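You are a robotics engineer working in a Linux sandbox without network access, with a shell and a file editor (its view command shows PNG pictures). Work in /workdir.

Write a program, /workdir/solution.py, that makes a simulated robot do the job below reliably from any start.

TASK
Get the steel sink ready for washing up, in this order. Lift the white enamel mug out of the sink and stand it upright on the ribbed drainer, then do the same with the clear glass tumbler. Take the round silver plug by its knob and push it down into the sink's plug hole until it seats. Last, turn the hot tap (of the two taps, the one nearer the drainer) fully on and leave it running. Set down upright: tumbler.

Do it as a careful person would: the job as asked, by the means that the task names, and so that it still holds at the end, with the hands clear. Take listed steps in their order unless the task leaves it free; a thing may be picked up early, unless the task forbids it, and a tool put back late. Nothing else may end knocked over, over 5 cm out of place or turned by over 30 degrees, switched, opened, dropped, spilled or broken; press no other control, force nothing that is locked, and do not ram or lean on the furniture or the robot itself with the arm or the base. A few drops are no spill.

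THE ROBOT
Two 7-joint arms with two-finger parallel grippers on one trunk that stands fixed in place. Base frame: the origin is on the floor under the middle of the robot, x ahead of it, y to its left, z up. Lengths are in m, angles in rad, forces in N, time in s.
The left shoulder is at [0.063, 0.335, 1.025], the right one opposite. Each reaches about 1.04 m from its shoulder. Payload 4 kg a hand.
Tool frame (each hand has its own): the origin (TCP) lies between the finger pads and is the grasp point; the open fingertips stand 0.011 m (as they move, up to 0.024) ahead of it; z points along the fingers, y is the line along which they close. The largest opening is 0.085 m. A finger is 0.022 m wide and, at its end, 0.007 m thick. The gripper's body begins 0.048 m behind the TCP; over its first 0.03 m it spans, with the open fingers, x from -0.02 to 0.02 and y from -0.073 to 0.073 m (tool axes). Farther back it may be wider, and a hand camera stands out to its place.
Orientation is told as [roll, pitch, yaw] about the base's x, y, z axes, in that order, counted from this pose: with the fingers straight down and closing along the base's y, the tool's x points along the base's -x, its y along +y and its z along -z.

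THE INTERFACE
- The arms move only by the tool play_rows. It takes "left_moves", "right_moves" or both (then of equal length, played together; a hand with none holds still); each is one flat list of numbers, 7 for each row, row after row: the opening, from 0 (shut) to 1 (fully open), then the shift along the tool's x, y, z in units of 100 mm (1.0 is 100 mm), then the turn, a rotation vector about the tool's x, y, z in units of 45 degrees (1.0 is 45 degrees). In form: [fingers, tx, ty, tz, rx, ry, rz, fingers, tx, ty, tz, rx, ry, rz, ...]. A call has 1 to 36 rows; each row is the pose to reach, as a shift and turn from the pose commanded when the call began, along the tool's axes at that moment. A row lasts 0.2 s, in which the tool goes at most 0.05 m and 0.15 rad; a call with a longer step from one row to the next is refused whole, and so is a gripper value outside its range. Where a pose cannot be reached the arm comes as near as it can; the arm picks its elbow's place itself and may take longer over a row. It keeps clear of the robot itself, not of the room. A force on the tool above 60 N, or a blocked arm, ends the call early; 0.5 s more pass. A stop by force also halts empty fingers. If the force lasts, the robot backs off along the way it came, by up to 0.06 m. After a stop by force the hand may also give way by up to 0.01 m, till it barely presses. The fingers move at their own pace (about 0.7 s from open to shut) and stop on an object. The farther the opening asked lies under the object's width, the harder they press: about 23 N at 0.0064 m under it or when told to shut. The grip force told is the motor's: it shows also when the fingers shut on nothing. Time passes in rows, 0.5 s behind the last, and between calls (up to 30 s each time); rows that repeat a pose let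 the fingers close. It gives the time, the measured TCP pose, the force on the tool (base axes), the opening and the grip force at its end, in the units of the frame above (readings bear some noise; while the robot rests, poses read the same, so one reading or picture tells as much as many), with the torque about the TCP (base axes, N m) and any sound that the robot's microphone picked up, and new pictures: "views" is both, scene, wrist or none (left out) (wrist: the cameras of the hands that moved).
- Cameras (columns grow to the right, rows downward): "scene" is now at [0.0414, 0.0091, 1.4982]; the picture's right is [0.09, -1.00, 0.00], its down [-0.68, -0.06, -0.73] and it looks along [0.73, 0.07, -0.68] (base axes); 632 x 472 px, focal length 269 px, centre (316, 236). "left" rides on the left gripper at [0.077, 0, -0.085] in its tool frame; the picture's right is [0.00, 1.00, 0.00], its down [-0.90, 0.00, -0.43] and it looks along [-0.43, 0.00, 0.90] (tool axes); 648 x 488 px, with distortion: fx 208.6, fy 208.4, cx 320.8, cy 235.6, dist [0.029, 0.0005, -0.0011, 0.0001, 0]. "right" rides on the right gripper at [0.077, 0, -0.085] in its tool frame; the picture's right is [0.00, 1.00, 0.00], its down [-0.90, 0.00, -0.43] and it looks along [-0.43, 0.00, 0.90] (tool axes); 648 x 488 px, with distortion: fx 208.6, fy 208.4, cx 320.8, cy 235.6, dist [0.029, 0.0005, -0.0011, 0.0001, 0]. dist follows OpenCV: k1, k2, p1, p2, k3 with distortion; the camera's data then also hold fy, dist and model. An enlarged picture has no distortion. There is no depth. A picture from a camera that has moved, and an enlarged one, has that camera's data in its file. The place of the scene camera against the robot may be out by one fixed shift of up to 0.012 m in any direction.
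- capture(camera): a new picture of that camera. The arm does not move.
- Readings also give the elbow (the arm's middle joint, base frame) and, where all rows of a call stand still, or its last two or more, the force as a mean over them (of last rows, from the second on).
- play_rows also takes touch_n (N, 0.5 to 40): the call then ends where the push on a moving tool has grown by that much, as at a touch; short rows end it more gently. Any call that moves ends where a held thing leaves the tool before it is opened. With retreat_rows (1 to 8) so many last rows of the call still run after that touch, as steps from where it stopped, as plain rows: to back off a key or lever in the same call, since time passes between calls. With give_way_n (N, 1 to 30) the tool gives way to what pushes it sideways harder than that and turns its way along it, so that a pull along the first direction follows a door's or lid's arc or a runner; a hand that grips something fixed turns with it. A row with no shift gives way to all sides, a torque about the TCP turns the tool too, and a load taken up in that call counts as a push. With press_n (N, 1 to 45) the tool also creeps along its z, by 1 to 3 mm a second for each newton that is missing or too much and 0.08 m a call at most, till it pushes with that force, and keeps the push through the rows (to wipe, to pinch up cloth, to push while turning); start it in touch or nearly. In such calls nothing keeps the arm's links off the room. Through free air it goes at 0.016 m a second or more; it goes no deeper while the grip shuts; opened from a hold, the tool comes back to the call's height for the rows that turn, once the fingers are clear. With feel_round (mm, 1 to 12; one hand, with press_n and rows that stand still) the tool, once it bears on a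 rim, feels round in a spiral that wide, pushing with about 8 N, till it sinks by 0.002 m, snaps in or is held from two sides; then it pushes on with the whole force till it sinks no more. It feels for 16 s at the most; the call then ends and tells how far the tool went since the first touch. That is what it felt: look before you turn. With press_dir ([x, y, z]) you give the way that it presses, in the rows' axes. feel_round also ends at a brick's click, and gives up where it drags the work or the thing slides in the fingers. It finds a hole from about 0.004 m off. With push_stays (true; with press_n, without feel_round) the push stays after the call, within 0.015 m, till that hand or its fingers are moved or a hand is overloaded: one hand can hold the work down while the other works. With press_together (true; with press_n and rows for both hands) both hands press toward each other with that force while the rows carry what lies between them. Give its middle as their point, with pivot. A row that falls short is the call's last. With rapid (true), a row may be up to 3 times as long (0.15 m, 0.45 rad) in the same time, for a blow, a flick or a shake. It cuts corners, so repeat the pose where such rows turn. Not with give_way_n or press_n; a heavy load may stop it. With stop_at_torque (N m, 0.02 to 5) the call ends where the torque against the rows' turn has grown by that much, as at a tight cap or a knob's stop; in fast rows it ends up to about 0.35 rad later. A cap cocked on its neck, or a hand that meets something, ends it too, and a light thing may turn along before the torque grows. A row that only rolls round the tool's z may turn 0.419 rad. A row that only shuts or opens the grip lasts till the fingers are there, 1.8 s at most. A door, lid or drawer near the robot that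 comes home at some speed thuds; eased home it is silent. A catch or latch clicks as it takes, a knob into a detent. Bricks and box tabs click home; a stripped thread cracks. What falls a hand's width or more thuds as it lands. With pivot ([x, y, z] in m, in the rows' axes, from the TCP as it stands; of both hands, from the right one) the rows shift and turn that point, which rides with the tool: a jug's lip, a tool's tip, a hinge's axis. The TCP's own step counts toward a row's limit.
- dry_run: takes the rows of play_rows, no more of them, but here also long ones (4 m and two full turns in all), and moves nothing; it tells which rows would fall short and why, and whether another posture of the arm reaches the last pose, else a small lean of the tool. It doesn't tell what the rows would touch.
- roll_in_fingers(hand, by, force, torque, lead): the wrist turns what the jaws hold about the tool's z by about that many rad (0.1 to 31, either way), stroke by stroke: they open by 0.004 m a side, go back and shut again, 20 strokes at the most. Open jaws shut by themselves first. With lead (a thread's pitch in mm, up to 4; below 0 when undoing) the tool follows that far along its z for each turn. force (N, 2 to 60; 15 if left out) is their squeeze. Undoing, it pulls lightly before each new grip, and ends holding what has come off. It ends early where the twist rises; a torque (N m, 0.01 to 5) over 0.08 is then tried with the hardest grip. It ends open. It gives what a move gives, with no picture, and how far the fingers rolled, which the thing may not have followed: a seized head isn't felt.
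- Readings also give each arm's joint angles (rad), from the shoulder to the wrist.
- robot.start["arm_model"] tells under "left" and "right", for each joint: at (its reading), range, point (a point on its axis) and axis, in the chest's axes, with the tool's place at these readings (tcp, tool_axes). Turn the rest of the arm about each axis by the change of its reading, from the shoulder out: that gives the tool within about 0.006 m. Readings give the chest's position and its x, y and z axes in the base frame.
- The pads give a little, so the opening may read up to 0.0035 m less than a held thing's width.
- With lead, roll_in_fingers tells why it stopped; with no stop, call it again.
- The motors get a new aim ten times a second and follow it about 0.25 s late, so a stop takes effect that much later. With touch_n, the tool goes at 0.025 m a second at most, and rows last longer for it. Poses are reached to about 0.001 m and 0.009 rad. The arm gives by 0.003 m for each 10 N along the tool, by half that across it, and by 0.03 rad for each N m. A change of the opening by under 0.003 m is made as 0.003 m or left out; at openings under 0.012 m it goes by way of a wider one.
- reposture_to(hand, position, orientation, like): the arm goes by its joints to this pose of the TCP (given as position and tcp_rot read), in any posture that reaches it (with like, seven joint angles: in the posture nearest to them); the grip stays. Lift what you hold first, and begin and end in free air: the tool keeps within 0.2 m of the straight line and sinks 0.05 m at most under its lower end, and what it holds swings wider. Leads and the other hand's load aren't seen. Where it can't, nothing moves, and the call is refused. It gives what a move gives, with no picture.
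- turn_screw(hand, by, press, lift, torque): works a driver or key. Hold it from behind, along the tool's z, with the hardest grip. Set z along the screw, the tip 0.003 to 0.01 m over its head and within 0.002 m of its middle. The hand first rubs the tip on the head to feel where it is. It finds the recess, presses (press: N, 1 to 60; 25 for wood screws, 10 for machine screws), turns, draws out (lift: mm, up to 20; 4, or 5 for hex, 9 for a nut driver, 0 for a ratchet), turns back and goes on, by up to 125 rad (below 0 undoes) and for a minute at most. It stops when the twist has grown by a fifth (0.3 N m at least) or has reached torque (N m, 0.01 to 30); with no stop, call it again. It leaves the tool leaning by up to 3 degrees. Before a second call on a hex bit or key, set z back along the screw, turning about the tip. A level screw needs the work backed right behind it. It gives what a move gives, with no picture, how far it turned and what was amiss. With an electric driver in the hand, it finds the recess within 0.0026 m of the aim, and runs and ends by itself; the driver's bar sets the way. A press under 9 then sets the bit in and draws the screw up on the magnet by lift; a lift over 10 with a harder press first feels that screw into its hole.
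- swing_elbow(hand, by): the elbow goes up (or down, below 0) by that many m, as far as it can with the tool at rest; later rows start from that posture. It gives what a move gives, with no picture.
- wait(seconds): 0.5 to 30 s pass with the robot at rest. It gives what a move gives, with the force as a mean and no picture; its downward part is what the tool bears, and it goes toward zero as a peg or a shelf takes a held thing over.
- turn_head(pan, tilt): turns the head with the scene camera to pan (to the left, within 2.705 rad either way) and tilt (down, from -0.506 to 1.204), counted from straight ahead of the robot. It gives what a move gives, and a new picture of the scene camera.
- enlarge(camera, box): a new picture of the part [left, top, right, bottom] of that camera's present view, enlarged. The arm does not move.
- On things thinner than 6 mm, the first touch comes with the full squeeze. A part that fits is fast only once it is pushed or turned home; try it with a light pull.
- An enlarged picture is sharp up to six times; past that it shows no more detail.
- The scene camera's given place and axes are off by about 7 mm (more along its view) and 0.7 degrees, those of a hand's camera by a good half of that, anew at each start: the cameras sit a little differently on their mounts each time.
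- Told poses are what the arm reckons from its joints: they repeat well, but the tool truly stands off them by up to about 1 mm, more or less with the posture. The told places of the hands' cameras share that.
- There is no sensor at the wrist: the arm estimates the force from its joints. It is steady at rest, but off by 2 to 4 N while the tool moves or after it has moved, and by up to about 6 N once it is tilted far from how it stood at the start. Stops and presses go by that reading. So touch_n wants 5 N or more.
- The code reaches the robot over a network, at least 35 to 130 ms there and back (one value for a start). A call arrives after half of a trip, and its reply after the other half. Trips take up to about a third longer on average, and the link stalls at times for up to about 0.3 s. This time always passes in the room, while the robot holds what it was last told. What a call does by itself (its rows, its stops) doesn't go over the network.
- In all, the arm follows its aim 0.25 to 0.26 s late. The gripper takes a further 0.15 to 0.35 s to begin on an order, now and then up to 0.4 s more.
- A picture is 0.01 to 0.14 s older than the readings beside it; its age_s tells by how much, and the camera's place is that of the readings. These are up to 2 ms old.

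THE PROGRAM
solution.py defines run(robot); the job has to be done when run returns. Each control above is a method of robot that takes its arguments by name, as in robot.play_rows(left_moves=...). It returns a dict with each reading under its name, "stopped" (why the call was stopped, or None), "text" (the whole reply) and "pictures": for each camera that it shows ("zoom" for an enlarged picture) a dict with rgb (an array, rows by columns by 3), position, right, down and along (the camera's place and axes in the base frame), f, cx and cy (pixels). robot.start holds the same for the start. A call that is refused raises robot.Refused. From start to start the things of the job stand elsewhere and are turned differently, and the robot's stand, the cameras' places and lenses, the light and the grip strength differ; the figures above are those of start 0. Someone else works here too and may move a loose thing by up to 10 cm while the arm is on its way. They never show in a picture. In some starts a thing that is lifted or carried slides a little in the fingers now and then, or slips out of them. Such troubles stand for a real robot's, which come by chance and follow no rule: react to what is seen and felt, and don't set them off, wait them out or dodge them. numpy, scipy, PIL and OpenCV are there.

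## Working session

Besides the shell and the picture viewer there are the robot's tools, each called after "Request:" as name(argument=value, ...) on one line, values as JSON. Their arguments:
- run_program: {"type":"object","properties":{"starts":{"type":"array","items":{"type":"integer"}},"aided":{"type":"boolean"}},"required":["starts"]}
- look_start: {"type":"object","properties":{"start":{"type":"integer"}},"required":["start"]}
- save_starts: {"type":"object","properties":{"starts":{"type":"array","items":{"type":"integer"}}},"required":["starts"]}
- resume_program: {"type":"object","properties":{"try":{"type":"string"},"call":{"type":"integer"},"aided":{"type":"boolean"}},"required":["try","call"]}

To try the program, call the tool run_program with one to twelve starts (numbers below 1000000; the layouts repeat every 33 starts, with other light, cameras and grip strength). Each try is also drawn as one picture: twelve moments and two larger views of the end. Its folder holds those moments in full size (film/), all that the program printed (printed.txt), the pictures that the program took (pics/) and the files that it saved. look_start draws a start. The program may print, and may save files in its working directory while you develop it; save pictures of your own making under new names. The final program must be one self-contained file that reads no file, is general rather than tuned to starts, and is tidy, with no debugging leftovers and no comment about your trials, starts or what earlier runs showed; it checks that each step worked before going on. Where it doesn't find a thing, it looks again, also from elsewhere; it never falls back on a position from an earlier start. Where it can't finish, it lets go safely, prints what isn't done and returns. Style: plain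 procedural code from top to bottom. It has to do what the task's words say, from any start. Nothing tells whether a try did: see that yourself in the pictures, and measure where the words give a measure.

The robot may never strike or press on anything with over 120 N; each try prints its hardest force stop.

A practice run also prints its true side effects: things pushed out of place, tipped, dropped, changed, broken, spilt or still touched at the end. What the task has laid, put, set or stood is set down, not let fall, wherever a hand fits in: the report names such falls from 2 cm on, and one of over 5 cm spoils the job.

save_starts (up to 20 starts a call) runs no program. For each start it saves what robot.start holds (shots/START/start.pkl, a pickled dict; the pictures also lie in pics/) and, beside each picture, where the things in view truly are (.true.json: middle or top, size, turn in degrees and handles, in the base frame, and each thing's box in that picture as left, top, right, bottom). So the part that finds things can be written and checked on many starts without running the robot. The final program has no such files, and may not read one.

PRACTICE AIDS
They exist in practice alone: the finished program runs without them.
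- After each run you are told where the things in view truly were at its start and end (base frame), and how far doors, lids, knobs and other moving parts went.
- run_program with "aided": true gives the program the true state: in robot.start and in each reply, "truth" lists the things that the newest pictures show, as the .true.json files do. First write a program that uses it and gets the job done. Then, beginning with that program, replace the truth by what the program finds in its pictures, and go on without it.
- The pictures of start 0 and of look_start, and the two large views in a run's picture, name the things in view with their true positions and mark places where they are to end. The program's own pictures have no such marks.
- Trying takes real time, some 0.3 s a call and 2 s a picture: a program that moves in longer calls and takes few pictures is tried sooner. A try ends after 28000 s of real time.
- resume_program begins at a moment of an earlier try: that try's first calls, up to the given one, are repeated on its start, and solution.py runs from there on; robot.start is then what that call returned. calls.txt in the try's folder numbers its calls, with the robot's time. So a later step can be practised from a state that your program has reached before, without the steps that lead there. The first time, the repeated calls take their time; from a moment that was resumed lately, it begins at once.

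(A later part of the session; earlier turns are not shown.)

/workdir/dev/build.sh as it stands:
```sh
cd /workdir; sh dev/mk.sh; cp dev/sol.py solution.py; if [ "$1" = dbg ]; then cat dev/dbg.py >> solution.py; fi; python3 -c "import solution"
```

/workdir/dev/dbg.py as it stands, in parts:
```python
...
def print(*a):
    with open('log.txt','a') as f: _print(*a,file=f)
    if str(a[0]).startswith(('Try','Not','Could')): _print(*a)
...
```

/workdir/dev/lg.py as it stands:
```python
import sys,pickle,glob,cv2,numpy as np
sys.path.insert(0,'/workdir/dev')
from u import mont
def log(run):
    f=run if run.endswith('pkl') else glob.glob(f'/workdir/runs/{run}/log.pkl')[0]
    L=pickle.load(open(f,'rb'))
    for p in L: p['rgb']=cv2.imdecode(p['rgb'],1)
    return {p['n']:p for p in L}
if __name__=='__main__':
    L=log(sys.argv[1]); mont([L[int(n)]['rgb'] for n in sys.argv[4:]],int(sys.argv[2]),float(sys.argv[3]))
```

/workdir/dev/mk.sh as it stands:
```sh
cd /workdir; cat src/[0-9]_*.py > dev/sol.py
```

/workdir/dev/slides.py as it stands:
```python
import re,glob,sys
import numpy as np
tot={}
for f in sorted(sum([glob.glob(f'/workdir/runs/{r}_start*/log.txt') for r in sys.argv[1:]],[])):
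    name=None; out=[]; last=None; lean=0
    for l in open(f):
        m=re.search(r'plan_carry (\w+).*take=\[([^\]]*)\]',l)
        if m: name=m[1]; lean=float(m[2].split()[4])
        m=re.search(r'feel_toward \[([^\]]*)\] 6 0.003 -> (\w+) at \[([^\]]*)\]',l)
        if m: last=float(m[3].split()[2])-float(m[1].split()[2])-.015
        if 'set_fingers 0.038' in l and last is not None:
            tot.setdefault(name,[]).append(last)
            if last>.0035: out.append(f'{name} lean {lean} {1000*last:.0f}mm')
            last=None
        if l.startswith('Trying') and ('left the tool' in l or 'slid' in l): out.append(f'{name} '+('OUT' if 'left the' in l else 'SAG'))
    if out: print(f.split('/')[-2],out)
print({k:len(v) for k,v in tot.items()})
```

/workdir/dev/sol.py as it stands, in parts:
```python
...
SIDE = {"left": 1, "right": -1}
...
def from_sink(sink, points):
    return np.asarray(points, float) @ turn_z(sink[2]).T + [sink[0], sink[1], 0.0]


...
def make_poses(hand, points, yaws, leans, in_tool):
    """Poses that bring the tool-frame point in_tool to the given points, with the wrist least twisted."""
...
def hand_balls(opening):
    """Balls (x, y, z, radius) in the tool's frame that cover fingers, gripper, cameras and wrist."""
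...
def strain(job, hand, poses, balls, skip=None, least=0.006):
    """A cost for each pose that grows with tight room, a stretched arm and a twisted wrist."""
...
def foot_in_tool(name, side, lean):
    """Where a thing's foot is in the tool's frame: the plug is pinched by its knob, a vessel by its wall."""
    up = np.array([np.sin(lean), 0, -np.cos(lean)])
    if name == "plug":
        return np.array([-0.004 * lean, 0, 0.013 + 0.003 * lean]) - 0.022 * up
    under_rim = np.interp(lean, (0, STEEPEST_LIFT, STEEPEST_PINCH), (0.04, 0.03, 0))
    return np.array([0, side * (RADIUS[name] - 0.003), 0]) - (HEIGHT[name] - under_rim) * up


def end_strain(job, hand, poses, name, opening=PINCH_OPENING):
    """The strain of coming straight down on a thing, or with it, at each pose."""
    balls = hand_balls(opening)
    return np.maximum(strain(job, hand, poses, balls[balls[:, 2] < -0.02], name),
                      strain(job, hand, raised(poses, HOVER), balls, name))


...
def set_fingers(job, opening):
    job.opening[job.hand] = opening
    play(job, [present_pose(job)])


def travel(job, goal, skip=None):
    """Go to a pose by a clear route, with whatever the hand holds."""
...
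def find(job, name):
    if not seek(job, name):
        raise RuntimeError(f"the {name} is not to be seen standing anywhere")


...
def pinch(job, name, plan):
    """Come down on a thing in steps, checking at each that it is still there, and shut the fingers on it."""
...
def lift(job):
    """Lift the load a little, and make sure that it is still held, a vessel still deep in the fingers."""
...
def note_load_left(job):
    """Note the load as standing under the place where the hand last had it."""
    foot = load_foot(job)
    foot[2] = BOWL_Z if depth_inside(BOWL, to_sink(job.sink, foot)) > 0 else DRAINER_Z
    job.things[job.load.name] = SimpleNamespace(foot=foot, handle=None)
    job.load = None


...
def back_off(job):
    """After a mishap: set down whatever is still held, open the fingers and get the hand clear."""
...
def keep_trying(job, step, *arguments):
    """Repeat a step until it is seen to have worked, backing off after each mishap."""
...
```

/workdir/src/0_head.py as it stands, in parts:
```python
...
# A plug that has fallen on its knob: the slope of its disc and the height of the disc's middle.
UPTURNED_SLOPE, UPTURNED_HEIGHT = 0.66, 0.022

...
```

```bash
cd /workdir && grep -v is_look runs/024_start139/log.txt | cut -c1-250 | head -50; python3 - <<'E'
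import sys; sys.path.insert(0,'dev')
from lg import *
L=log('024_start139')
last=None
for n,p in L.items():
    t=p['truth'].get('plug'); 
    if t: t={k:v for k,v in t.items() if k!='box'}
    if t!=last: print(n,t); last=t
E
```

```text
  318 locate pic#2 plug [0.5847 0.0907 0.617 ] 0.03 -> (0.3264, [0.5573 0.0806 0.617 ]) ERR [-36.7  48.6  -3.5] tilt 139 yaw -115.0
  318 inspect plug [0.5847 0.0907 0.617 ] -> False {foot=[0.5847 0.0907 0.617 ] handle=None}
  336 locate pic#11 plug [ 0.7305 -0.1315  0.617 ] 0.03 -> (0.8744, [ 0.723  -0.1291  0.617 ]) ERR [ 129.  -161.1   -3.5] tilt 139 yaw -115.0
  336 inspect plug [ 0.7305 -0.1315  0.617 ] -> False None
  339 locate pic#13 plug [0.5961 0.0401 0.617 ] 0.03 -> (0.7457, [0.5927 0.0404 0.617 ]) ERR [-1.3  8.4 -3.5] tilt 139 yaw -115.0
  339 fit_upturned_plug (pic#13) [0.5927 0.0404 0.617 ] 0.015 -> (0.5, [0.5937 0.0344 0.617 ], 1.571) 
  339 inspect plug [0.5961 0.0401 0.617 ] -> False None
  346 locate pic#17 plug [ 0.7353 -0.1255  0.617 ] 0.03 -> (0.8699, [ 0.7225 -0.1279  0.617 ]) ERR [ 128.5 -159.9   -3.5] tilt 139 yaw -115.0
  346 inspect plug [ 0.7353 -0.1255  0.617 ] -> False None
  349 locate pic#19 plug [0.5949 0.0401 0.617 ] 0.03 -> (0.7334, [0.5924 0.0404 0.617 ]) ERR [-1.6  8.4 -3.5] tilt 139 yaw -115.0
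  349 fit_upturned_plug (pic#19) [0.5924 0.0404 0.617 ] 0.015 -> (0.5, [0.5944 0.0344 0.617 ], 1.484) 
  349 inspect plug [0.5949 0.0401 0.617 ] -> False None
  352 locate pic#21 plug [0.8949 0.1073 0.617 ] 0.03 -> (0.2809, [0.8976 0.108  0.617 ]) ERR [303.6  76.   -3.5] tilt 139 yaw -115.0
  352 inspect plug [0.8949 0.1073 0.617 ] -> False None
  388 fit_upturned_plug (pic#32, pic#37, pic#39) [ 0.6957 -0.1267  0.617 ] 0.26 -> (0.1804, [0.5947 0.0423 0.617 ], 4.712) 
  396 fit_upturned_plug (pic#41, pic#43) [0.5947 0.0423 0.617 ] 0.02 -> (0.4369, [0.5957 0.0403 0.617 ], 4.625) 
  396 plan_turn_over [0.5957 0.0403 0.617 ] 4.625 arr(8, 3) -> {cost=1.929 hand=right held=[0.    0.    0.006] take=[ 0.5954  0.0369  0.644  -1.6581 -0.6     0.    ] put=[ 0.8098 -0.0314  0.6452  0.6981  1.2     0.    ]} 
  407 feel_toward [ 0.5954  0.0369  0.644  -1.6581 -0.6     0.    ] 7 0.005 -> False at [ 0.5954  0.0373  0.6438 -1.6526 -0.597  -0.002 ] F [-1.9 -2.1 -0.1] w 0.0853 el 1.1661
  409 set_fingers 0 -> None at [ 0.5953  0.0372  0.6441 -1.6526 -0.597  -0.002 ] F [-1.8 -1.5  0. ] w 0.0656 el 1.1661
    carry 47 411 [0.5954, 0.0373, 0.6845] 0.0656 28.3
    carry 48 419 [0.7403, -0.0092, 0.7833] 0.0656 27.9
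    carry 49 423 [0.8099, -0.0315, 0.8294] 0.0656 27.8
    carry 50 425 [0.8098, -0.0316, 0.6845] 0.0656 28.3
    carry 51 428 [0.8101, -0.0307, 0.6605] 0.0656 27.8
  428 feel_toward [ 0.8098 -0.0314  0.6302  0.6981  1.2     0.    ] 6 0.003 -> True at [ 0.8101 -0.0307  0.6605  0.6996  1.203  -0.004 ] F [ 0.5 -1.2 -0.1] w 0.0656 el 1.0591
    carry 52 430 [0.8099, -0.0307, 0.6405] 0.0656 28.4
  430 feel_toward [ 0.8098 -0.0314  0.6302  0.6981  1.2     0.    ] 6 0.003 -> True at [ 0.8099 -0.0307  0.6405  0.6876  1.201   0.012 ] F [ 0.2 -1.1  1.8] w 0.0656 el 1.0398
    carry 53 431 [0.8088, -0.0315, 0.6403] 0.0853 0.0
  431 set_fingers 0.085 -> None at [ 0.8088 -0.0315  0.6403  0.6876  1.201   0.01  ] F [ 0.7 -2.8  1. ] w 0.0853 el 1.041
  434 feel_toward [ 0.8099 -0.0307  0.6805  0.6876  1.201   0.012 ] 20 0.005 -> False at [ 0.8103 -0.0305  0.6809  0.6876  1.201   0.01  ] F [ 1.8 -2.1 -1.9] w 0.0853 el 1.0791
  436 set_fingers 0.085 -> None at [ 0.8102 -0.0305  0.74    0.6946  1.201   0.011 ] F [-0.2 -2.1 -0.6] w 0.0853 el 1.1331
  440 set_fingers 0.085 -> None at [ 0.7642 -0.0279  0.7905 -0.0126  0.295  -0.    ] F [ 0.5  0.1 -1.9] w 0.0853 el 1.187
  440 locate pic#59 plug [ 0.8131 -0.0279  0.617 ] 0.03 -> (1.037, [ 0.8081 -0.0334  0.617 ]) ERR [1.1 0.6 0.5] tilt 0 yaw -125.0
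  440 fit_upturned_plug (pic#59) [ 0.8081 -0.0334  0.617 ] 0.015 -> (0.1672, [ 0.8151 -0.0294  0.617 ], 3.84) 
  440 inspect plug [ 0.8131 -0.0279  0.617 ] -> True {foot=[ 0.8081 -0.0334  0.617 ] handle=None}
  440 plan_carry plug [ 0.8081 -0.0334  0.617 ] [[ 0.7307 -0.1275  0.617 ]] [0.] 0.3 -> {cost=0.5121 hand=right held=[-0.0077  0.      0.0349] take=[ 0.8053 -0.0344  0.6526  0.3491  0.3     0.    ] put=[ 0.7279 -0.1285  0.6526  0.3491  0.3     0.    
  443 locate pic#61 plug [ 0.8081 -0.0334  0.617 ] 0.02 -> (1.133, [ 0.8079 -0.0334  0.617 ]) ERR [0.9 0.6 0.5] tilt 0 yaw -125.0
  445 locate pic#63 plug [ 0.8079 -0.0334  0.617 ] 0.02 -> (1.015, [ 0.8079 -0.0334  0.617 ]) ERR [0.9 0.6 0.5] tilt 0 yaw -125.0
  447 feel_toward [ 0.8051 -0.0344  0.6526  0.3491  0.3     0.    ] 7 0.005 -> False at [ 0.8052 -0.0341  0.6528  0.3496  0.3    -0.002 ] F [-0.8 -0.2 -2.2] w 0.0445 el 1.0621
  449 set_fingers 0 -> None at [ 0.8053 -0.0344  0.653   0.3496  0.3    -0.002 ] F [-0.1 -1.1 -2.6] w 0.0201 el 1.0631
  ! call 66 ['stopped in row 6 (right hand): the held thing left the tool; the commanded pose is now the measured one']
    carry 66 451 [0.8054, -0.0349, 0.6868] 0.0 22.2
Trying again: stopped in row 6 (right hand): the held thing left the tool; the commanded pose is now the measured one.
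  452 set_fingers 0.044 -> None at [ 0.8056 -0.0347  0.6869  0.3496  0.3    -0.002 ] F [ 0.  -1.  -2.2] w 0.0439 el 1.0881
  455 set_fingers 0.085 -> None at [ 0.7594 -0.0342  0.7899 -0.0106  0.3     0.    ] F [-1.1 -2.5  0.4] w 0.0853 el 1.198
  455 locate pic#70 plug [ 0.8082 -0.034   0.617 ] 0.03 -> (1.045, [ 0.8099 -0.0335  0.617 ]) ERR [0.9 0.5 0.5] tilt 0 yaw -124.0
  455 fit_upturned_plug (pic#70) [ 0.8099 -0.0335  0.617 ] 0.015 -> (0.1851, [ 0.8109 -0.0315  0.617 ], 0.6981) 
  455 inspect plug [ 0.8082 -0.034   0.617 ] -> True {foot=[ 0.8099 -0.0335  0.617 ] handle=None}
  455 plan_carry plug [ 0.8099 -0.0335  0.617 ] [[ 0.7307 -0.1275  0.617 ]] [0.] 0.3 -> {cost=0.5253 hand=right held=[-0.0077  0.      0.0349] take=[ 0.8071 -0.0345  0.6526  0.3491  0.3     0.    ] put=[ 0.7279 -0.1285  0.6526  0.3491  0.3     0.    
  457 locate pic#72 plug [ 0.8099 -0.0335  0.617 ] 0.02 -> (1.138, [ 0.8104 -0.0342  0.617 ]) ERR [ 1.4 -0.2  0.5] tilt 0 yaw -124.0
2 {'name': 'plug', 'centre': [0.594, 0.032, 0.634], 'size': [0.068, 0.068, 0.027], 'yaw': -115.0, 'tilt': 139, 'foot_top_z': [0.596, 0.672], 'handles': [[0.594, 0.026, 0.627]]}
59 {'name': 'plug', 'centre': [0.807, -0.034, 0.63], 'size': [0.068, 0.068, 0.027], 'yaw': -125.0, 'tilt': 0, 'foot_top_z': [0.617, 0.644], 'handles': [[0.807, -0.034, 0.639]]}
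70 {'name': 'plug', 'centre': [0.809, -0.034, 0.63], 'size': [0.068, 0.068, 0.027], 'yaw': -124.0, 'tilt': 0, 'foot_top_z': [0.617, 0.644], 'handles': [[0.809, -0.034, 0.639]]}
86 {'name': 'plug', 'centre': [0.729, -0.128, 0.63], 'size': [0.068, 0.068, 0.027], 'yaw': -124.0, 'tilt': 0, 'foot_top_z': [0.617, 0.644], 'handles': [[0.729, -0.128, 0.639]]}
```

```bash
cd /workdir && sed -i 's/UPTURNED_SLOPE, UPTURNED_HEIGHT = 0.66, 0.022/UPTURNED_SLOPE, UPTURNED_HEIGHT = 0.7, 0.023/' src/0_head.py && sh dev/build.sh dbg
```

```text
(no output)
```

Request:
run_program(starts=[118,132,139,105,23,102], aided=true)

```text
start 118: the program ran to its end; ended at 333 s after 163 calls; force stops 0; side effects: none; picture: runs/025_start118/film.png
truly, at the start (base frame, m): enamel mug middle [0.783, -0.253, 0.657], turned 158.0 degrees; catering sink drainer top [0.725, 0.395, 0.895], turned -90.0 degrees; tumbler middle [0.556, -0.061, 0.663], turned -76.0 degrees; plug middle [0.643, 0.263, 0.908], turned 170.0 degrees; catering sink plug hole top [0.73, -0.178, 0.617], turned -90.0 degrees; hot tap head middle [0.99, -0.088, 1.073], turned to 0.0 degrees (shut 0.0, open 85.0)
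truly, at the end (base frame, m): enamel mug middle [0.66, 0.506, 0.935], turned -152.0 degrees; catering sink drainer top [0.725, 0.395, 0.895], turned -90.0 degrees; tumbler middle [0.555, 0.384, 0.941], turned -52.0 degrees; plug middle [0.729, -0.178, 0.631], turned 149.0 degrees; catering sink plug hole top [0.73, -0.178, 0.617], turned -90.0 degrees; hot tap head middle [0.99, -0.088, 1.073], turned to 85.0 degrees (shut 0.0, open 85.0)
truly, parts that move: hot tap head turns from 0 (shut) to 85 (open) degrees: 0 at the start, 0 to 85 on the way, 85 at the end; cold tap head turns from 0 (shut) to 85 (open) degrees: 0 at the start, 0 to 0 on the way, 0 at the end

start 132: the program ran to its end; ended at 344 s after 165 calls; force stops 0; side effects: none; picture: runs/025_start132/film.png
truly, at the start (base frame, m): enamel mug middle [0.789, -0.281, 0.657], turned -101.0 degrees; catering sink drainer top [0.725, 0.345, 0.895], turned -90.0 degrees; tumbler middle [0.586, -0.375, 0.663], turned -20.0 degrees; plug middle [0.668, 0.269, 0.908], turned -82.0 degrees; catering sink plug hole top [0.73, -0.228, 0.617], turned -90.0 degrees; hot tap head middle [0.99, -0.138, 1.073], turned to 0.0 degrees (shut 0.0, open 85.0)
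truly, at the end (base frame, m): enamel mug middle [0.563, 0.168, 0.935], turned -53.0 degrees; catering sink drainer top [0.725, 0.345, 0.895], turned -90.0 degrees; tumbler middle [0.641, 0.457, 0.941], turned 52.0 degrees; plug middle [0.73, -0.227, 0.63], turned -122.0 degrees; catering sink plug hole top [0.73, -0.228, 0.617], turned -90.0 degrees; hot tap head middle [0.99, -0.138, 1.073], turned to 85.0 degrees (shut 0.0, open 85.0)
truly, parts that move: hot tap head turns from 0 (shut) to 85 (open) degrees: 0 at the start, 0 to 85 on the way, 85 at the end; cold tap head turns from 0 (shut) to 85 (open) degrees: 0 at the start, 0 to 0 on the way, 0 at the end

start 139: the program ran to its end; ended at 327 s after 162 calls; force stops 0; side effects: none; picture: runs/025_start139/film.png
truly, at the start (base frame, m): enamel mug middle [0.659, 0.002, 0.657], turned -96.0 degrees; catering sink drainer top [0.725, 0.445, 0.895], turned -90.0 degrees; tumbler middle [0.835, -0.172, 0.663], turned 1.0 degrees; plug middle [0.635, 0.264, 0.908], turned 146.0 degrees; catering sink plug hole top [0.73, -0.128, 0.617], turned -90.0 degrees; hot tap head middle [0.99, -0.038, 1.073], turned to 0.0 degrees (shut 0.0, open 85.0)
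truly, at the end (base frame, m): enamel mug middle [0.605, 0.474, 0.935], turned -57.0 degrees; catering sink drainer top [0.725, 0.445, 0.895], turned -90.0 degrees; tumbler middle [0.758, 0.398, 0.941], turned 20.0 degrees; plug middle [0.73, -0.127, 0.63], turned 126.0 degrees; catering sink plug hole top [0.73, -0.128, 0.617], turned -90.0 degrees; hot tap head middle [0.99, -0.038, 1.073], turned to 85.0 degrees (shut 0.0, open 85.0)
truly, parts that move: hot tap head turns from 0 (shut) to 85 (open) degrees: 0 at the start, 0 to 85 on the way, 85 at the end; cold tap head turns from 0 (shut) to 85 (open) degrees: 0 at the start, 0 to 0 on the way, 0 at the end
Trying again: the plug is no longer where it was.

start 105: the program ran to its end; ended at 306 s after 156 calls; force stops 0; side effects: none; picture: runs/025_start105/film.png
truly, at the start (base frame, m): enamel mug middle [0.872, -0.146, 0.657], turned 146.0 degrees; catering sink drainer top [0.725, 0.295, 0.895], turned -90.0 degrees; tumbler middle [0.801, -0.438, 0.663], turned 89.0 degrees; plug middle [0.58, 0.327, 0.908], turned 57.0 degrees; catering sink plug hole top [0.73, -0.278, 0.617], turned -90.0 degrees; hot tap head middle [0.99, -0.188, 1.073], turned to 0.0 degrees (shut 0.0, open 85.0)
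truly, at the end (base frame, m): enamel mug middle [0.701, 0.161, 0.935], turned 164.0 degrees; catering sink drainer top [0.725, 0.295, 0.895], turned -90.0 degrees; tumbler middle [0.554, 0.139, 0.941], turned 110.0 degrees; plug middle [0.729, -0.278, 0.63], turned 21.0 degrees; catering sink plug hole top [0.73, -0.278, 0.617], turned -90.0 degrees; hot tap head middle [0.99, -0.188, 1.073], turned to 85.0 degrees (shut 0.0, open 85.0)
truly, parts that move: hot tap head turns from 0 (shut) to 85 (open) degrees: 0 at the start, 0 to 85 on the way, 85 at the end; cold tap head turns from 0 (shut) to 85 (open) degrees: 0 at the start, 0 to 0 on the way, 0 at the end

start 23: the program ran to its end; ended at 340 s after 150 calls; force stops 0; side effects: none; picture: runs/025_start23/film.png
truly, at the start (base frame, m): enamel mug middle [0.828, -0.107, 0.657], turned 53.0 degrees; catering sink drainer top [0.725, 0.395, 0.895], turned -90.0 degrees; tumbler middle [0.696, -0.3, 0.663], turned 62.0 degrees; plug middle [0.647, 0.16, 0.908], turned -99.0 degrees; catering sink plug hole top [0.73, -0.178, 0.617], turned -90.0 degrees; hot tap head middle [0.99, -0.088, 1.073], turned to 0.0 degrees (shut 0.0, open 85.0)
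truly, at the end (base frame, m): enamel mug middle [0.85, 0.396, 0.935], turned 70.0 degrees; catering sink drainer top [0.725, 0.395, 0.895], turned -90.0 degrees; tumbler middle [0.553, 0.317, 0.941], turned 160.0 degrees; plug middle [0.729, -0.178, 0.631], turned -109.0 degrees; catering sink plug hole top [0.73, -0.178, 0.617], turned -90.0 degrees; hot tap head middle [0.99, -0.088, 1.073], turned to 85.0 degrees (shut 0.0, open 85.0)
truly, parts that move: hot tap head turns from 0 (shut) to 85 (open) degrees: 0 at the start, 0 to 85 on the way, 85 at the end; cold tap head turns from 0 (shut) to 85 (open) degrees: 0 at the start, 0 to 0 on the way, 0 at the end

start 102: the program ran to its end; ended at 318 s after 145 calls; force stops 0; side effects: none; picture: runs/025_start102/film.png
truly, at the start (base frame, m): enamel mug middle [0.797, -0.01, 0.657], turned 140.0 degrees; catering sink drainer top [0.725, 0.445, 0.895], turned -90.0 degrees; tumbler middle [0.862, -0.363, 0.663], turned 53.0 degrees; plug middle [0.72, 0.374, 0.908], turned -137.0 degrees; catering sink plug hole top [0.73, -0.128, 0.617], turned -90.0 degrees; hot tap head middle [0.99, -0.038, 1.073], turned to 0.0 degrees (shut 0.0, open 85.0)
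truly, at the end (base frame, m): enamel mug middle [0.583, 0.547, 0.935], turned -144.0 degrees; catering sink drainer top [0.725, 0.445, 0.895], turned -90.0 degrees; tumbler middle [0.549, 0.291, 0.941], turned 146.0 degrees; plug middle [0.73, -0.127, 0.63], turned 176.0 degrees; catering sink plug hole top [0.73, -0.128, 0.617], turned -90.0 degrees; hot tap head middle [0.99, -0.038, 1.073], turned to 85.0 degrees (shut 0.0, open 85.0)
truly, parts that move: hot tap head turns from 0 (shut) to 85 (open) degrees: 0 at the start, 0 to 85 on the way, 85 at the end; cold tap head turns from 0 (shut) to 85 (open) degrees: 0 at the start, 0 to 0 on the way, 0 at the end
Trying again: the mug is no longer where it was.
```

```bash
cd /workdir && cat > dev/grip.py <<'E'
import re,glob,sys
sys.path.insert(0,'/workdir/dev')
from lg import *
for f in sorted(sum([glob.glob(f'/workdir/runs/{r}_start*/log.txt') for r in sys.argv[1:]],[])):
    run=f.split('/')[-2]; L=log(run); lifts=[p for p in L.values() if 'lift' in p['by']]; T=open(f).read().split('\n'); k=0
    for i,l in enumerate(T):
        m=re.search(r'plan_carry (\w+).*take=\[([^\]]*)\]',l)
        if m: name=m[1]; lean=float(m[2].split()[4])
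        if 'set_fingers 0 ->' in l and name!='plug':
            g=lambda s:np.array(re.search(r' at \[([^\]]*)\]',s)[1].split(),float)
            d=g(l)-g(T[i-1]); t=lifts[k]['truth'].get({'mug':'enamel mug'}.get(name,name),{}) if k<len(lifts) else {}; k+=1
            goal=float(re.search(r'feel_toward \[([^\]]*)\]',T[i-1])[1].split()[2])
            print(run,name,lean,'touch' if '-> True' in T[i-1] else '',round(1000*(g(T[i-1])[2]-goal)),'moved',(1000*d[:3]).round(),re.search(r'F \[.*w \S+',l)[0],'after',T[i+1].split()[-2:],'tilt',t.get('tilt'))
E
python3 dev/grip.py 025; python3 dev/slides.py 025
```

```text
025_start102 mug 0.375  0 moved [1. 0. 2.] F [0.9 3.4 0.2] w 0.0119 after ['0.0119', '21.7'] tilt 2
025_start102 tumbler 0.6  1 moved [1. 1. 4.] F [-1.1 -1.   4.4] w 0.014 after ['0.0084', '22.0'] tilt 17
025_start105 mug 0.6  -1 moved [2. 3. 5.] F [-0.9  1.   3.3] w 0.0147 after ['0.0136', '45.2'] tilt 9
025_start105 tumbler 0.225  -1 moved [-0. -1.  1.] F [ 1.7  0.6 -0.1] w 0.0092 after ['0.006', '44.0'] tilt 7
025_start118 mug 0.225  -1 moved [ 1. -1.  2.] F [ 0.2 -0.2  0.8] w 0.0079 after ['0.0068', '43.4'] tilt 5
025_start118 mug 0.225  0 moved [ 0. -1.  1.] F [-0.3 -0.5  1.8] w 0.0079 after ['0.0079', '44.1'] tilt 1
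025_start118 tumbler 0.0  0 moved [2. 1. 3.] F [0.  0.7 3.3] w 0.0052 after ['0.0052', '41.9'] tilt 3
025_start132 mug 0.3  0 moved [ 0. -1.  2.] F [1.4 0.  0.8] w 0.0099 after ['0.0099', '36.1'] tilt 2
025_start132 tumbler 0.0  0 moved [1. 1. 2.] F [ 0.6 -0.2  5.2] w 0.0057 after ['0.0057', '35.1'] tilt 4
025_start132 tumbler 0.0  0 moved [ 1. -0.  2.] F [ 0.8 -1.   1.9] w 0.0048 after ['0.0048', '33.6'] tilt 4
025_start139 mug 0.0  0 moved [-0.  0. -0.] F [ 1.5 -0.5  0.9] w 0.0044 after ['0.0044', '25.5'] tilt 0
025_start139 tumbler 0.375  -1 moved [-1.  1.  2.] F [-1.  -1.   0.6] w 0.0119 after ['0.0095', '27.9'] tilt 8
025_start139 tumbler 0.225  -1 moved [ 1. -1.  2.] F [-0.7  1.2  3.6] w 0.0082 after ['0.0071', '28.1'] tilt 5
025_start23 mug 0.6  0 moved [ 2. -0.  4.] F [-0.2 -0.4  4.2] w 0.0164 after ['0.016', '35.5'] tilt 4
025_start23 tumbler 0.6  0 moved [1. 3. 6.] F [ 0.2 -0.5 10.2] w 0.0141 after ['0.0132', '34.7'] tilt 9
025_start102 ['tumbler lean 0.6 10mm', 'plug lean 0.3 4mm']
025_start105 ['mug lean 0.6 9mm', 'tumbler lean 0.225 7mm']
025_start118 ['mug lean 0.225 4mm']
025_start132 ['tumbler lean 0.0 5mm', 'tumbler lean 0.0 8mm']
025_start139 ['tumbler lean 0.375 4mm', 'tumbler lean 0.225 6mm']
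025_start23 ['mug lean 0.6 10mm', 'tumbler lean 0.6 9mm']
{'mug': 7, 'tumbler': 8, 'plug': 10}
```

```bash
cd /workdir && sed -i 's/(0.04, 0.03, 0))/(0.04, 0.026, 0))/' src/3_plan.py && cat > dev/exp4.py <<'E'

def open_hot_tap(job):
    rng=np.random.default_rng(int(abs(job.hole[0])*1e7)%100000)
    for k in range(3):
        find(job,'plug'); foot=job.things['plug'].foot
        yaws=np.radians(np.arange(0,360,10.)); best=None
        for hand in SIDE:
            held=foot_in_tool('plug',0,0.9); takes=make_poses(hand,foot,yaws,0.9,held); c=end_strain(job,hand,takes,'plug')
            if best is None or c.min()<best.cost: best=SimpleNamespace(cost=c.min(),hand=hand,held=held,take=takes[np.argmin(c)])
        try:
            pinch(job,'plug',best); lift(job)
            for _ in range(500):
                loc=[rng.uniform(-.2,.05),rng.uniform(-.05,.24),rng.uniform(.72,.95)] if k<2 else [rng.uniform(-.17,.05),rng.uniform(.38,.65),.98]
                g=make_poses(job.hand,from_sink(job.sink,loc),rng.uniform(-3,3,1),-.75,np.zeros(3))
                if strain(job,job.hand,g,hand_balls(.085),'plug',.03)[0]<9: break
            travel(job,g[0]); set_fingers(job,.085); note_load_left(job); job.robot.wait(seconds=2)
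        except RuntimeError as e: print('Try: setup',e); back_off(job)
        t0=job.readings['clock']; r=keep_trying(job,seat_plug); print('Try: drop',k,np.round(loc,2),r,round(job.readings['clock']-t0))
        if not r: break
    return True
E
sh dev/mk.sh; cat dev/sol.py dev/exp4.py dev/dbg.py > solution.py; python3 -c "import solution"
```

```text
(no output)
```

Request:
run_program(starts=[1,6,11,12,19,31], aided=true)

```text
start 1: the program crashed; ended at 310 s after 162 calls; force stops 0; side effects: none; picture: runs/026_start1/film.png
truly, at the start (base frame, m): enamel mug middle [0.843, -0.109, 0.657], turned -120.0 degrees; catering sink drainer top [0.725, 0.345, 0.895], turned -90.0 degrees; tumbler middle [0.671, -0.107, 0.663], turned 177.0 degrees; plug middle [0.536, 0.131, 0.908], turned 58.0 degrees; catering sink plug hole top [0.73, -0.228, 0.617], turned -90.0 degrees; hot tap head middle [0.99, -0.138, 1.073], turned to 0.0 degrees (shut 0.0, open 85.0)
truly, at the end (base frame, m): enamel mug middle [0.713, 0.172, 0.935], turned -98.0 degrees; catering sink drainer top [0.725, 0.345, 0.895], turned -90.0 degrees; tumbler middle [0.799, 0.376, 0.941], turned -147.0 degrees; plug middle [0.729, -0.228, 0.63], turned 28.0 degrees; catering sink plug hole top [0.73, -0.228, 0.617], turned -90.0 degrees; hot tap head middle [0.99, -0.138, 1.073], turned to 0.0 degrees (shut 0.0, open 85.0)
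truly, parts that move: hot tap head turns from 0 (shut) to 85 (open) degrees: 0 at the start, 0 to 0 on the way, 0 at the end; cold tap head turns from 0 (shut) to 85 (open) degrees: 0 at the start, 0 to 0 on the way, 0 at the end
Trying again: the tumbler is no longer where it was.
Try: setup the fingers missed the plug
Traceback (most recent call last):
  File "solution.py", line 1228, in run
    try: _run(_R(robot))
         ~~~~^^^^^^^^^^^
  File "solution.py", line 1143, in run
    if not keep_trying(job, *step):
           ~~~~~~~~~~~^^^^^^^^^^^^
  File "solution.py", line 1121, in keep_trying
    if job.load is None and step(job, *arguments):
                            ~~~~^^^^^^^^^^^^^^^^^
  File "solution.py", line 1165, in open_hot_tap
    t0=job.readings['clock']; r=keep_trying(job,seat_plug); print('Try: drop',k,np.round(loc,2),r,round(job.readings['clock']-t0))
                                                                                         ^^^
UnboundLocalError: cannot access local variable 'loc' where it is not associated with a value

start 6: the program ran to its end; ended at 390 s after 209 calls; force stops 1, the hardest at 64 N; side effects: sink drain1 plug is still touched; picture: runs/026_start6/film.png
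truly, at the start (base frame, m): enamel mug middle [0.872, -0.146, 0.657], turned 146.0 degrees; catering sink drainer top [0.725, 0.295, 0.895], turned -90.0 degrees; tumbler middle [0.801, -0.438, 0.663], turned 89.0 degrees; plug middle [0.58, 0.327, 0.908], turned 57.0 degrees; catering sink plug hole top [0.73, -0.278, 0.617], turned -90.0 degrees; hot tap head middle [0.99, -0.188, 1.073], turned to 0.0 degrees (shut 0.0, open 85.0)
truly, at the end (base frame, m): enamel mug middle [0.666, 0.127, 0.935], turned 158.0 degrees; catering sink drainer top [0.725, 0.295, 0.895], turned -90.0 degrees; tumbler middle [0.543, 0.115, 0.941], turned 111.0 degrees; plug middle [0.735, -0.158, 0.823], turned -139.0 degrees; catering sink plug hole top [0.73, -0.278, 0.617], turned -90.0 degrees; hot tap head middle [0.99, -0.188, 1.073], turned to 0.0 degrees (shut 0.0, open 85.0); glasswasher start button middle [0.482, 0.83, 1.061], slid to -0.0 (shut 0.0, open 0.002); cold tap head middle [0.99, -0.368, 1.073], turned to 0.0 degrees (shut 0.0, open 85.0)
truly, parts that move: hot tap head turns from 0 (shut) to 85 (open) degrees: 0 at the start, 0 to 0 on the way, 0 at the end; glasswasher start button slides from 0 (shut) to 2 (open) mm: -0 at the start, -0 to -0 on the way, -0 at the end; cold tap head turns from 0 (shut) to 85 (open) degrees: 0 at the start, 0 to 0 on the way, 0 at the end
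Trying again: the mug is no longer where it was.
Try: drop 0 [-0.06  0.23  0.87] True 53
Try: setup stopped in row 30 (right hand): the force on the tool passed its limit at 64 N (the readings are from after the stop); the commanded pose is now the measured one
Trying again: there is no clear way for the hand.
Could not back off: there is no clear way for the hand.
Could not back off: there is no clear way for the hand.
Could not back off: there is no clear way for the hand.
Could not back off: there is no clear way for the hand.
Could not back off: there is no clear way for the hand.
Could not back off: there is no clear way for the hand.
Could not back off: there is no clear way for the hand.
Could not back off: there is no clear way for the hand.
Could not back off: there is no clear way for the hand.
Could not back off: there is no clear way for the hand.
Not done: turn the hot tap fully on
Could not back off: there is no clear way for the hand.
Could not back off: there is no clear way for the hand.
Could not back off: there is no clear way for the hand.
Could not back off: there is no clear way for the hand.
Could not back off: there is no clear way for the hand.
Could not back off: there is no clear way for the hand.
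Could not back off: there is no clear way for the hand.
Could not back off: there is no clear way for the hand.
Could not back off: there is no clear way for the hand.
Could not back off: there is no clear way for the hand.

start 11: the program crashed; ended at 289 s after 155 calls; force stops 0; side effects: none; picture: runs/026_start11/film.png
truly, at the start (base frame, m): enamel mug middle [0.839, -0.216, 0.657], turned -5.0 degrees; catering sink drainer top [0.725, 0.445, 0.895], turned -90.0 degrees; tumbler middle [0.523, -0.134, 0.663], turned 78.0 degrees; plug middle [0.705, 0.39, 0.908], turned -170.0 degrees; catering sink plug hole top [0.73, -0.128, 0.617], turned -90.0 degrees; hot tap head middle [0.99, -0.038, 1.073], turned to 0.0 degrees (shut 0.0, open 85.0)
truly, at the end (base frame, m): enamel mug middle [0.57, 0.281, 0.935], turned 29.0 degrees; catering sink drainer top [0.725, 0.445, 0.895], turned -90.0 degrees; tumbler middle [0.594, 0.564, 0.941], turned 137.0 degrees; plug middle [0.728, -0.127, 0.63], turned 149.0 degrees; catering sink plug hole top [0.73, -0.128, 0.617], turned -90.0 degrees; hot tap head middle [0.99, -0.038, 1.073], turned to 0.0 degrees (shut 0.0, open 85.0)
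truly, parts that move: hot tap head turns from 0 (shut) to 85 (open) degrees: 0 at the start, 0 to 0 on the way, 0 at the end; cold tap head turns from 0 (shut) to 85 (open) degrees: 0 at the start, 0 to 0 on the way, 0 at the end
Trying again: the mug is no longer where it was.
Try: setup the fingers missed the plug
Traceback (most recent call last):
  File "solution.py", line 1228, in run
    try: _run(_R(robot))
         ~~~~^^^^^^^^^^^
  File "solution.py", line 1143, in run
    if not keep_trying(job, *step):
           ~~~~~~~~~~~^^^^^^^^^^^^
  File "solution.py", line 1121, in keep_trying
    if job.load is None and step(job, *arguments):
                            ~~~~^^^^^^^^^^^^^^^^^
  File "solution.py", line 1165, in open_hot_tap
    t0=job.readings['clock']; r=keep_trying(job,seat_plug); print('Try: drop',k,np.round(loc,2),r,round(job.readings['clock']-t0))
                                                                                         ^^^
UnboundLocalError: cannot access local variable 'loc' where it is not associated with a value

start 12: the program ran to its end; ended at 323 s after 186 calls; force stops 0; side effects: sink drain1 plug was dropped, not set down; picture: runs/026_start12/film.png
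truly, at the start (base frame, m): enamel mug middle [0.686, 0.534, 0.657], turned -42.0 degrees; catering sink drainer top [0.339, 0.757, 0.895], turned -45.0 degrees; tumbler middle [0.595, 0.382, 0.663], turned -94.0 degrees; plug middle [0.267, 0.542, 0.908], turned -98.0 degrees; catering sink plug hole top [0.748, 0.355, 0.617], turned -45.0 degrees; hot tap head middle [0.868, 0.603, 1.073], turned to 0.0 degrees (shut 0.0, open 85.0)
truly, at the end (base frame, m): enamel mug middle [0.521, 0.75, 0.935], turned 22.0 degrees; catering sink drainer top [0.339, 0.757, 0.895], turned -45.0 degrees; tumbler middle [0.31, 0.831, 0.941], turned -40.0 degrees; plug middle [0.665, 0.415, 0.634], turned 136.0 degrees; catering sink plug hole top [0.748, 0.355, 0.617], turned -45.0 degrees; hot tap head middle [0.868, 0.603, 1.073], turned to 0.0 degrees (shut 0.0, open 85.0)
truly, parts that move: hot tap head turns from 0 (shut) to 85 (open) degrees: 0 at the start, 0 to 0 on the way, 0 at the end; cold tap head turns from 0 (shut) to 85 (open) degrees: 0 at the start, 0 to 0 on the way, 0 at the end
Trying again: stopped in row 10 (left hand): the held thing left the tool; the commanded pose is now the measured one.
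Trying again: the hand fell short of its pose.
Trying again: the hand fell short of its pose.
Trying again: the hand fell short of its pose.
Trying again: the hand fell short of its pose.
Trying again: the hand fell short of its pose.
Trying again: the hand fell short of its pose.
Trying again: the hand fell short of its pose.
Trying again: the hand fell short of its pose.
Trying again: the hand fell short of its pose.
Try: drop 0 [-0.01  0.12  0.87] False 110

start 19: the program crashed; ended at 354 s after 184 calls; force stops 0; side effects: none; picture: runs/026_start19/film.png
truly, at the start (base frame, m): enamel mug middle [0.783, -0.253, 0.657], turned 158.0 degrees; catering sink drainer top [0.725, 0.395, 0.895], turned -90.0 degrees; tumbler middle [0.556, -0.061, 0.663], turned -76.0 degrees; plug middle [0.643, 0.263, 0.908], turned 170.0 degrees; catering sink plug hole top [0.73, -0.178, 0.617], turned -90.0 degrees; hot tap head middle [0.99, -0.088, 1.073], turned to 0.0 degrees (shut 0.0, open 85.0)
truly, at the end (base frame, m): enamel mug middle [0.672, 0.51, 0.935], turned -152.0 degrees; catering sink drainer top [0.725, 0.395, 0.895], turned -90.0 degrees; tumbler middle [0.561, 0.388, 0.941], turned -51.0 degrees; plug middle [0.729, -0.178, 0.63], turned 161.0 degrees; catering sink plug hole top [0.73, -0.178, 0.617], turned -90.0 degrees; hot tap head middle [0.99, -0.088, 1.073], turned to 0.0 degrees (shut 0.0, open 85.0)
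truly, parts that move: hot tap head turns from 0 (shut) to 85 (open) degrees: 0 at the start, 0 to 0 on the way, 0 at the end; cold tap head turns from 0 (shut) to 85 (open) degrees: 0 at the start, 0 to 0 on the way, 0 at the end
Try: setup the fingers missed the plug
Traceback (most recent call last):
  File "solution.py", line 1228, in run
    try: _run(_R(robot))
         ~~~~^^^^^^^^^^^
  File "solution.py", line 1143, in run
    if not keep_trying(job, *step):
           ~~~~~~~~~~~^^^^^^^^^^^^
  File "solution.py", line 1121, in keep_trying
    if job.load is None and step(job, *arguments):
                            ~~~~^^^^^^^^^^^^^^^^^
  File "solution.py", line 1165, in open_hot_tap
    t0=job.readings['clock']; r=keep_trying(job,seat_plug); print('Try: drop',k,np.round(loc,2),r,round(job.readings['clock']-t0))
                                                                                         ^^^
UnboundLocalError: cannot access local variable 'loc' where it is not associated with a value

start 31: the program ran to its end; ended at 407 s after 237 calls; force stops 0; side effects: sink drain1 plug was not pressed home; picture: runs/026_start31/film.png
truly, at the start (base frame, m): enamel mug middle [0.611, -0.462, 0.657], turned 42.0 degrees; tumbler middle [0.298, -0.555, 0.663], turned 96.0 degrees; plug middle [0.875, -0.054, 0.908], turned -80.0 degrees; catering sink plug hole top [0.568, -0.535, 0.617], turned -135.0 degrees; hot tap head middle [0.815, -0.656, 1.073], turned to 0.0 degrees (shut 0.0, open 85.0)
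truly, at the end (base frame, m): enamel mug middle [0.849, -0.234, 0.935], turned 65.0 degrees; catering sink drainer top [0.969, -0.127, 0.895], turned -135.0 degrees; tumbler middle [0.729, -0.124, 0.941], turned -131.0 degrees; plug middle [0.339, -0.634, 0.63], turned 91.0 degrees; catering sink plug hole top [0.568, -0.535, 0.617], turned -135.0 degrees; hot tap head middle [0.815, -0.656, 1.073], turned to 0.0 degrees (shut 0.0, open 85.0)
truly, parts that move: hot tap head turns from 0 (shut) to 85 (open) degrees: 0 at the start, 0 to 0 on the way, 0 at the end; cold tap head turns from 0 (shut) to 85 (open) degrees: 0 at the start, 0 to 0 on the way, 0 at the end
Trying again: the fingers met something on their way down to the plug.
Trying again: the fingers met something on their way down to the plug.
Trying again: the fingers met something on their way down to the plug.
Trying again: the fingers met something on their way down to the plug.
Trying again: the fingers met something on their way down to the plug.
Trying again: the fingers met something on their way down to the plug.
Trying again: the fingers met something on their way down to the plug.
Trying again: the fingers met something on their way down to the plug.
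Trying again: the fingers met something on their way down to the plug.
Trying again: the fingers met something on their way down to the plug.
Try: drop 0 [-0.06 -0.04  0.73] False 175
```

```bash
cd /workdir; echo == 1; grep -B4 -m1 "Try: setup" runs/026_start1/log.txt | cut -c1-220; echo == 11;  grep -B2 -m1 "Try: setup" runs/026_start11/log.txt | cut -c1-220; echo == 6; grep -B7 -m1 "Try: setup" runs/026_start6/log.txt | cut -c1-320; echo == 12; grep -B9 -A4 -m1 "fell short of" runs/026_start12/log.txt | cut -c1-420; echo == 31; grep -B5 -A2 -m1 "met something" runs/026_start31/log.txt | cut -c1-300
```

```text
== 1
  ! call 138 ['the right forearm leant on something, up to 53 N', 'hardest press of base, trunk or arm so far: 47 N']
  269 feel_toward [ 0.724  -0.2347  0.6516  0.8727  0.9     0.    ] 7 0.005 -> False at [ 0.7279 -0.2253  0.6651  0.9046  0.911  -0.025 ] F [-0.3  0.5 -2. ] w 0.0449 el 1.028
  ! call 139 ['the right forearm leant on something, up to 47 N', 'hardest press of base, trunk or arm so far: 47 N']
  270 set_fingers 0 -> None at [ 0.7281 -0.2243  0.6653  0.9166  0.915  -0.037 ] F [-0.9  0.1 -1.8] w 0.0 el 1.027
Try: setup the fingers missed the plug
== 11
  ! call 132 ['the right forearm leant on something, up to 58 N', 'hardest press of base, trunk or arm so far: 58 N']
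  249 set_fingers 0 -> None at [ 0.7301 -0.1282  0.6713  0.9166  0.915  -0.036 ] F [-0.5  1.1 -1.3] w 0.0 el 1.053
Try: setup the fingers missed the plug
== 6
  367 feel_toward [ 0.7229 -0.2853  0.6516  0.8727  0.9     0.    ] 7 0.005 -> False at [ 0.7232 -0.2854  0.6517  0.8776  0.901  -0.007 ] F [ 1.3 -1.7  3.4] w 0.0448 el 1.0619
  369 set_fingers 0 -> None at [ 0.7233 -0.2852  0.6513  0.8656  0.897   0.009 ] F [ 0.2 -0.9  2.7] w 0.0206 el 1.0639
    carry 206 371 [0.7229, -0.2854, 0.6912] 0.0206 43.3
    carry 207 379 [0.7004, -0.1902, 0.7968] 0.0206 43.1
    carry 208 383 [0.6905, -0.1407, 0.8501] 0.0206 42.7
  ! call 209 ['stops so far: 1, the hardest at 64 N', 'stopped in row 30 (right hand): the force on the tool passed its limit at 64 N (the readings are from after the stop); the commanded pose is now the measured one']
    carry 209 390 [0.7211, -0.142, 0.8298] 0.0206 42.9
Try: setup stopped in row 30 (right hand): the force on the tool passed its limit at 64 N (the readings are from after the stop); the commanded pose is now the measured one
== 12
  290 is_look_alike pic#159 plug [0.6603 0.4122 0.617 ] -> True 
  290 inspect plug [0.6609 0.4103 0.617 ] -> False None
  295 locate pic#163 plug [0.7521 0.3575 0.617 ] 0.03 -> (0.8794, [0.7432 0.3483 0.617 ]) ERR [ 78.2 -66.7  -3.5] tilt 138 yaw 136.0
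  295 is_look_alike pic#163 plug [0.7432 0.3483 0.617 ] -> True 
  295 inspect plug [0.7521 0.3575 0.617 ] -> False None
  297 locate pic#165 plug [0.6633 0.4127 0.617 ] 0.03 -> (0.7071, [0.6648 0.4107 0.617 ]) ERR [-0.2 -4.3 -3.5] tilt 138 yaw 136.0
  297 fit_upturned_plug (pic#165) [0.6648 0.4107 0.617 ] 0.015 -> (0.4721, [0.6588 0.4087 0.617 ], 0.6109) 
  297 is_look_alike pic#165 plug [0.6648 0.4107 0.617 ] -> True 
  297 inspect plug [0.6633 0.4127 0.617 ] -> False None
Trying again: the hand fell short of its pose.
  304 set_fingers 0.085 -> None at [0.3613 0.6336 1.0647 0.7746 0.103  0.002 ] F [0.6 0.1 0.4] w 0.0849 el 1.3538
Trying again: the hand fell short of its pose.
  306 set_fingers 0.085 -> None at [0.3606 0.6351 1.0667 0.7686 0.108  0.003 ] F [ 0.4 -0.6 -0.5] w 0.0849 el 1.3558
Trying again: the hand fell short of its pose.
== 31
  240 inspect plug [ 0.3392 -0.6327  0.617 ] -> True {foot=[ 0.3385 -0.6327  0.617 ] handle=None}
  240 plan_carry plug [ 0.3385 -0.6327  0.617 ] [[ 0.567  -0.5346  0.617 ]] [0.] 0.3 -> {cost=0.522 hand=right held=[-0.     0.     0.035] take=[ 0.3385 -0.6327  0.652   0.1745  0.      0.    ] put=[ 0.567  -0.5346  0.652  -0.3491  0.      0.    ] spot=[ 0.567  -0.5346  0.617 ]} 
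  245 locate pic#131 plug [ 0.3385 -0.6327  0.617 ] 0.02 -> (0.8531, [ 0.3392 -0.6327  0.617 ]) ERR [0.2 1.3 0.5] tilt 0 yaw 91.0
  247 locate pic#133 plug [ 0.3392 -0.6327  0.617 ] 0.02 -> (0.8871, [ 0.3402 -0.6327  0.617 ]) ERR [1.2 1.3 0.5] tilt 0 yaw 91.0
  248 feel_toward [ 0.3402 -0.6327  0.652   0.1745  0.      0.    ] 7 0.005 -> True at [ 0.3434 -0.6319  0.6815  0.1816 -0.024  -0.016 ] F [-0.2  0.8  0.6] w 0.0443 el 1.2891
Trying again: the fingers met something on their way down to the plug.
  249 set_fingers 0.044 -> None at [ 0.3436 -0.6314  0.6817  0.1816 -0.019  -0.012 ] F [-0.3  0.9  0.4] w 0.0443 el 1.2889
  252 feel_toward [ 0.3436 -0.6314  0.7417  0.1816 -0.019  -0.012 ] 20 0.005 -> False at [ 0.3433 -0.6313  0.7414  0.1816 -0.019  -0.012 ] F [-0.5 -0.2 -0.1] w 0.0443 el 1.3302
```

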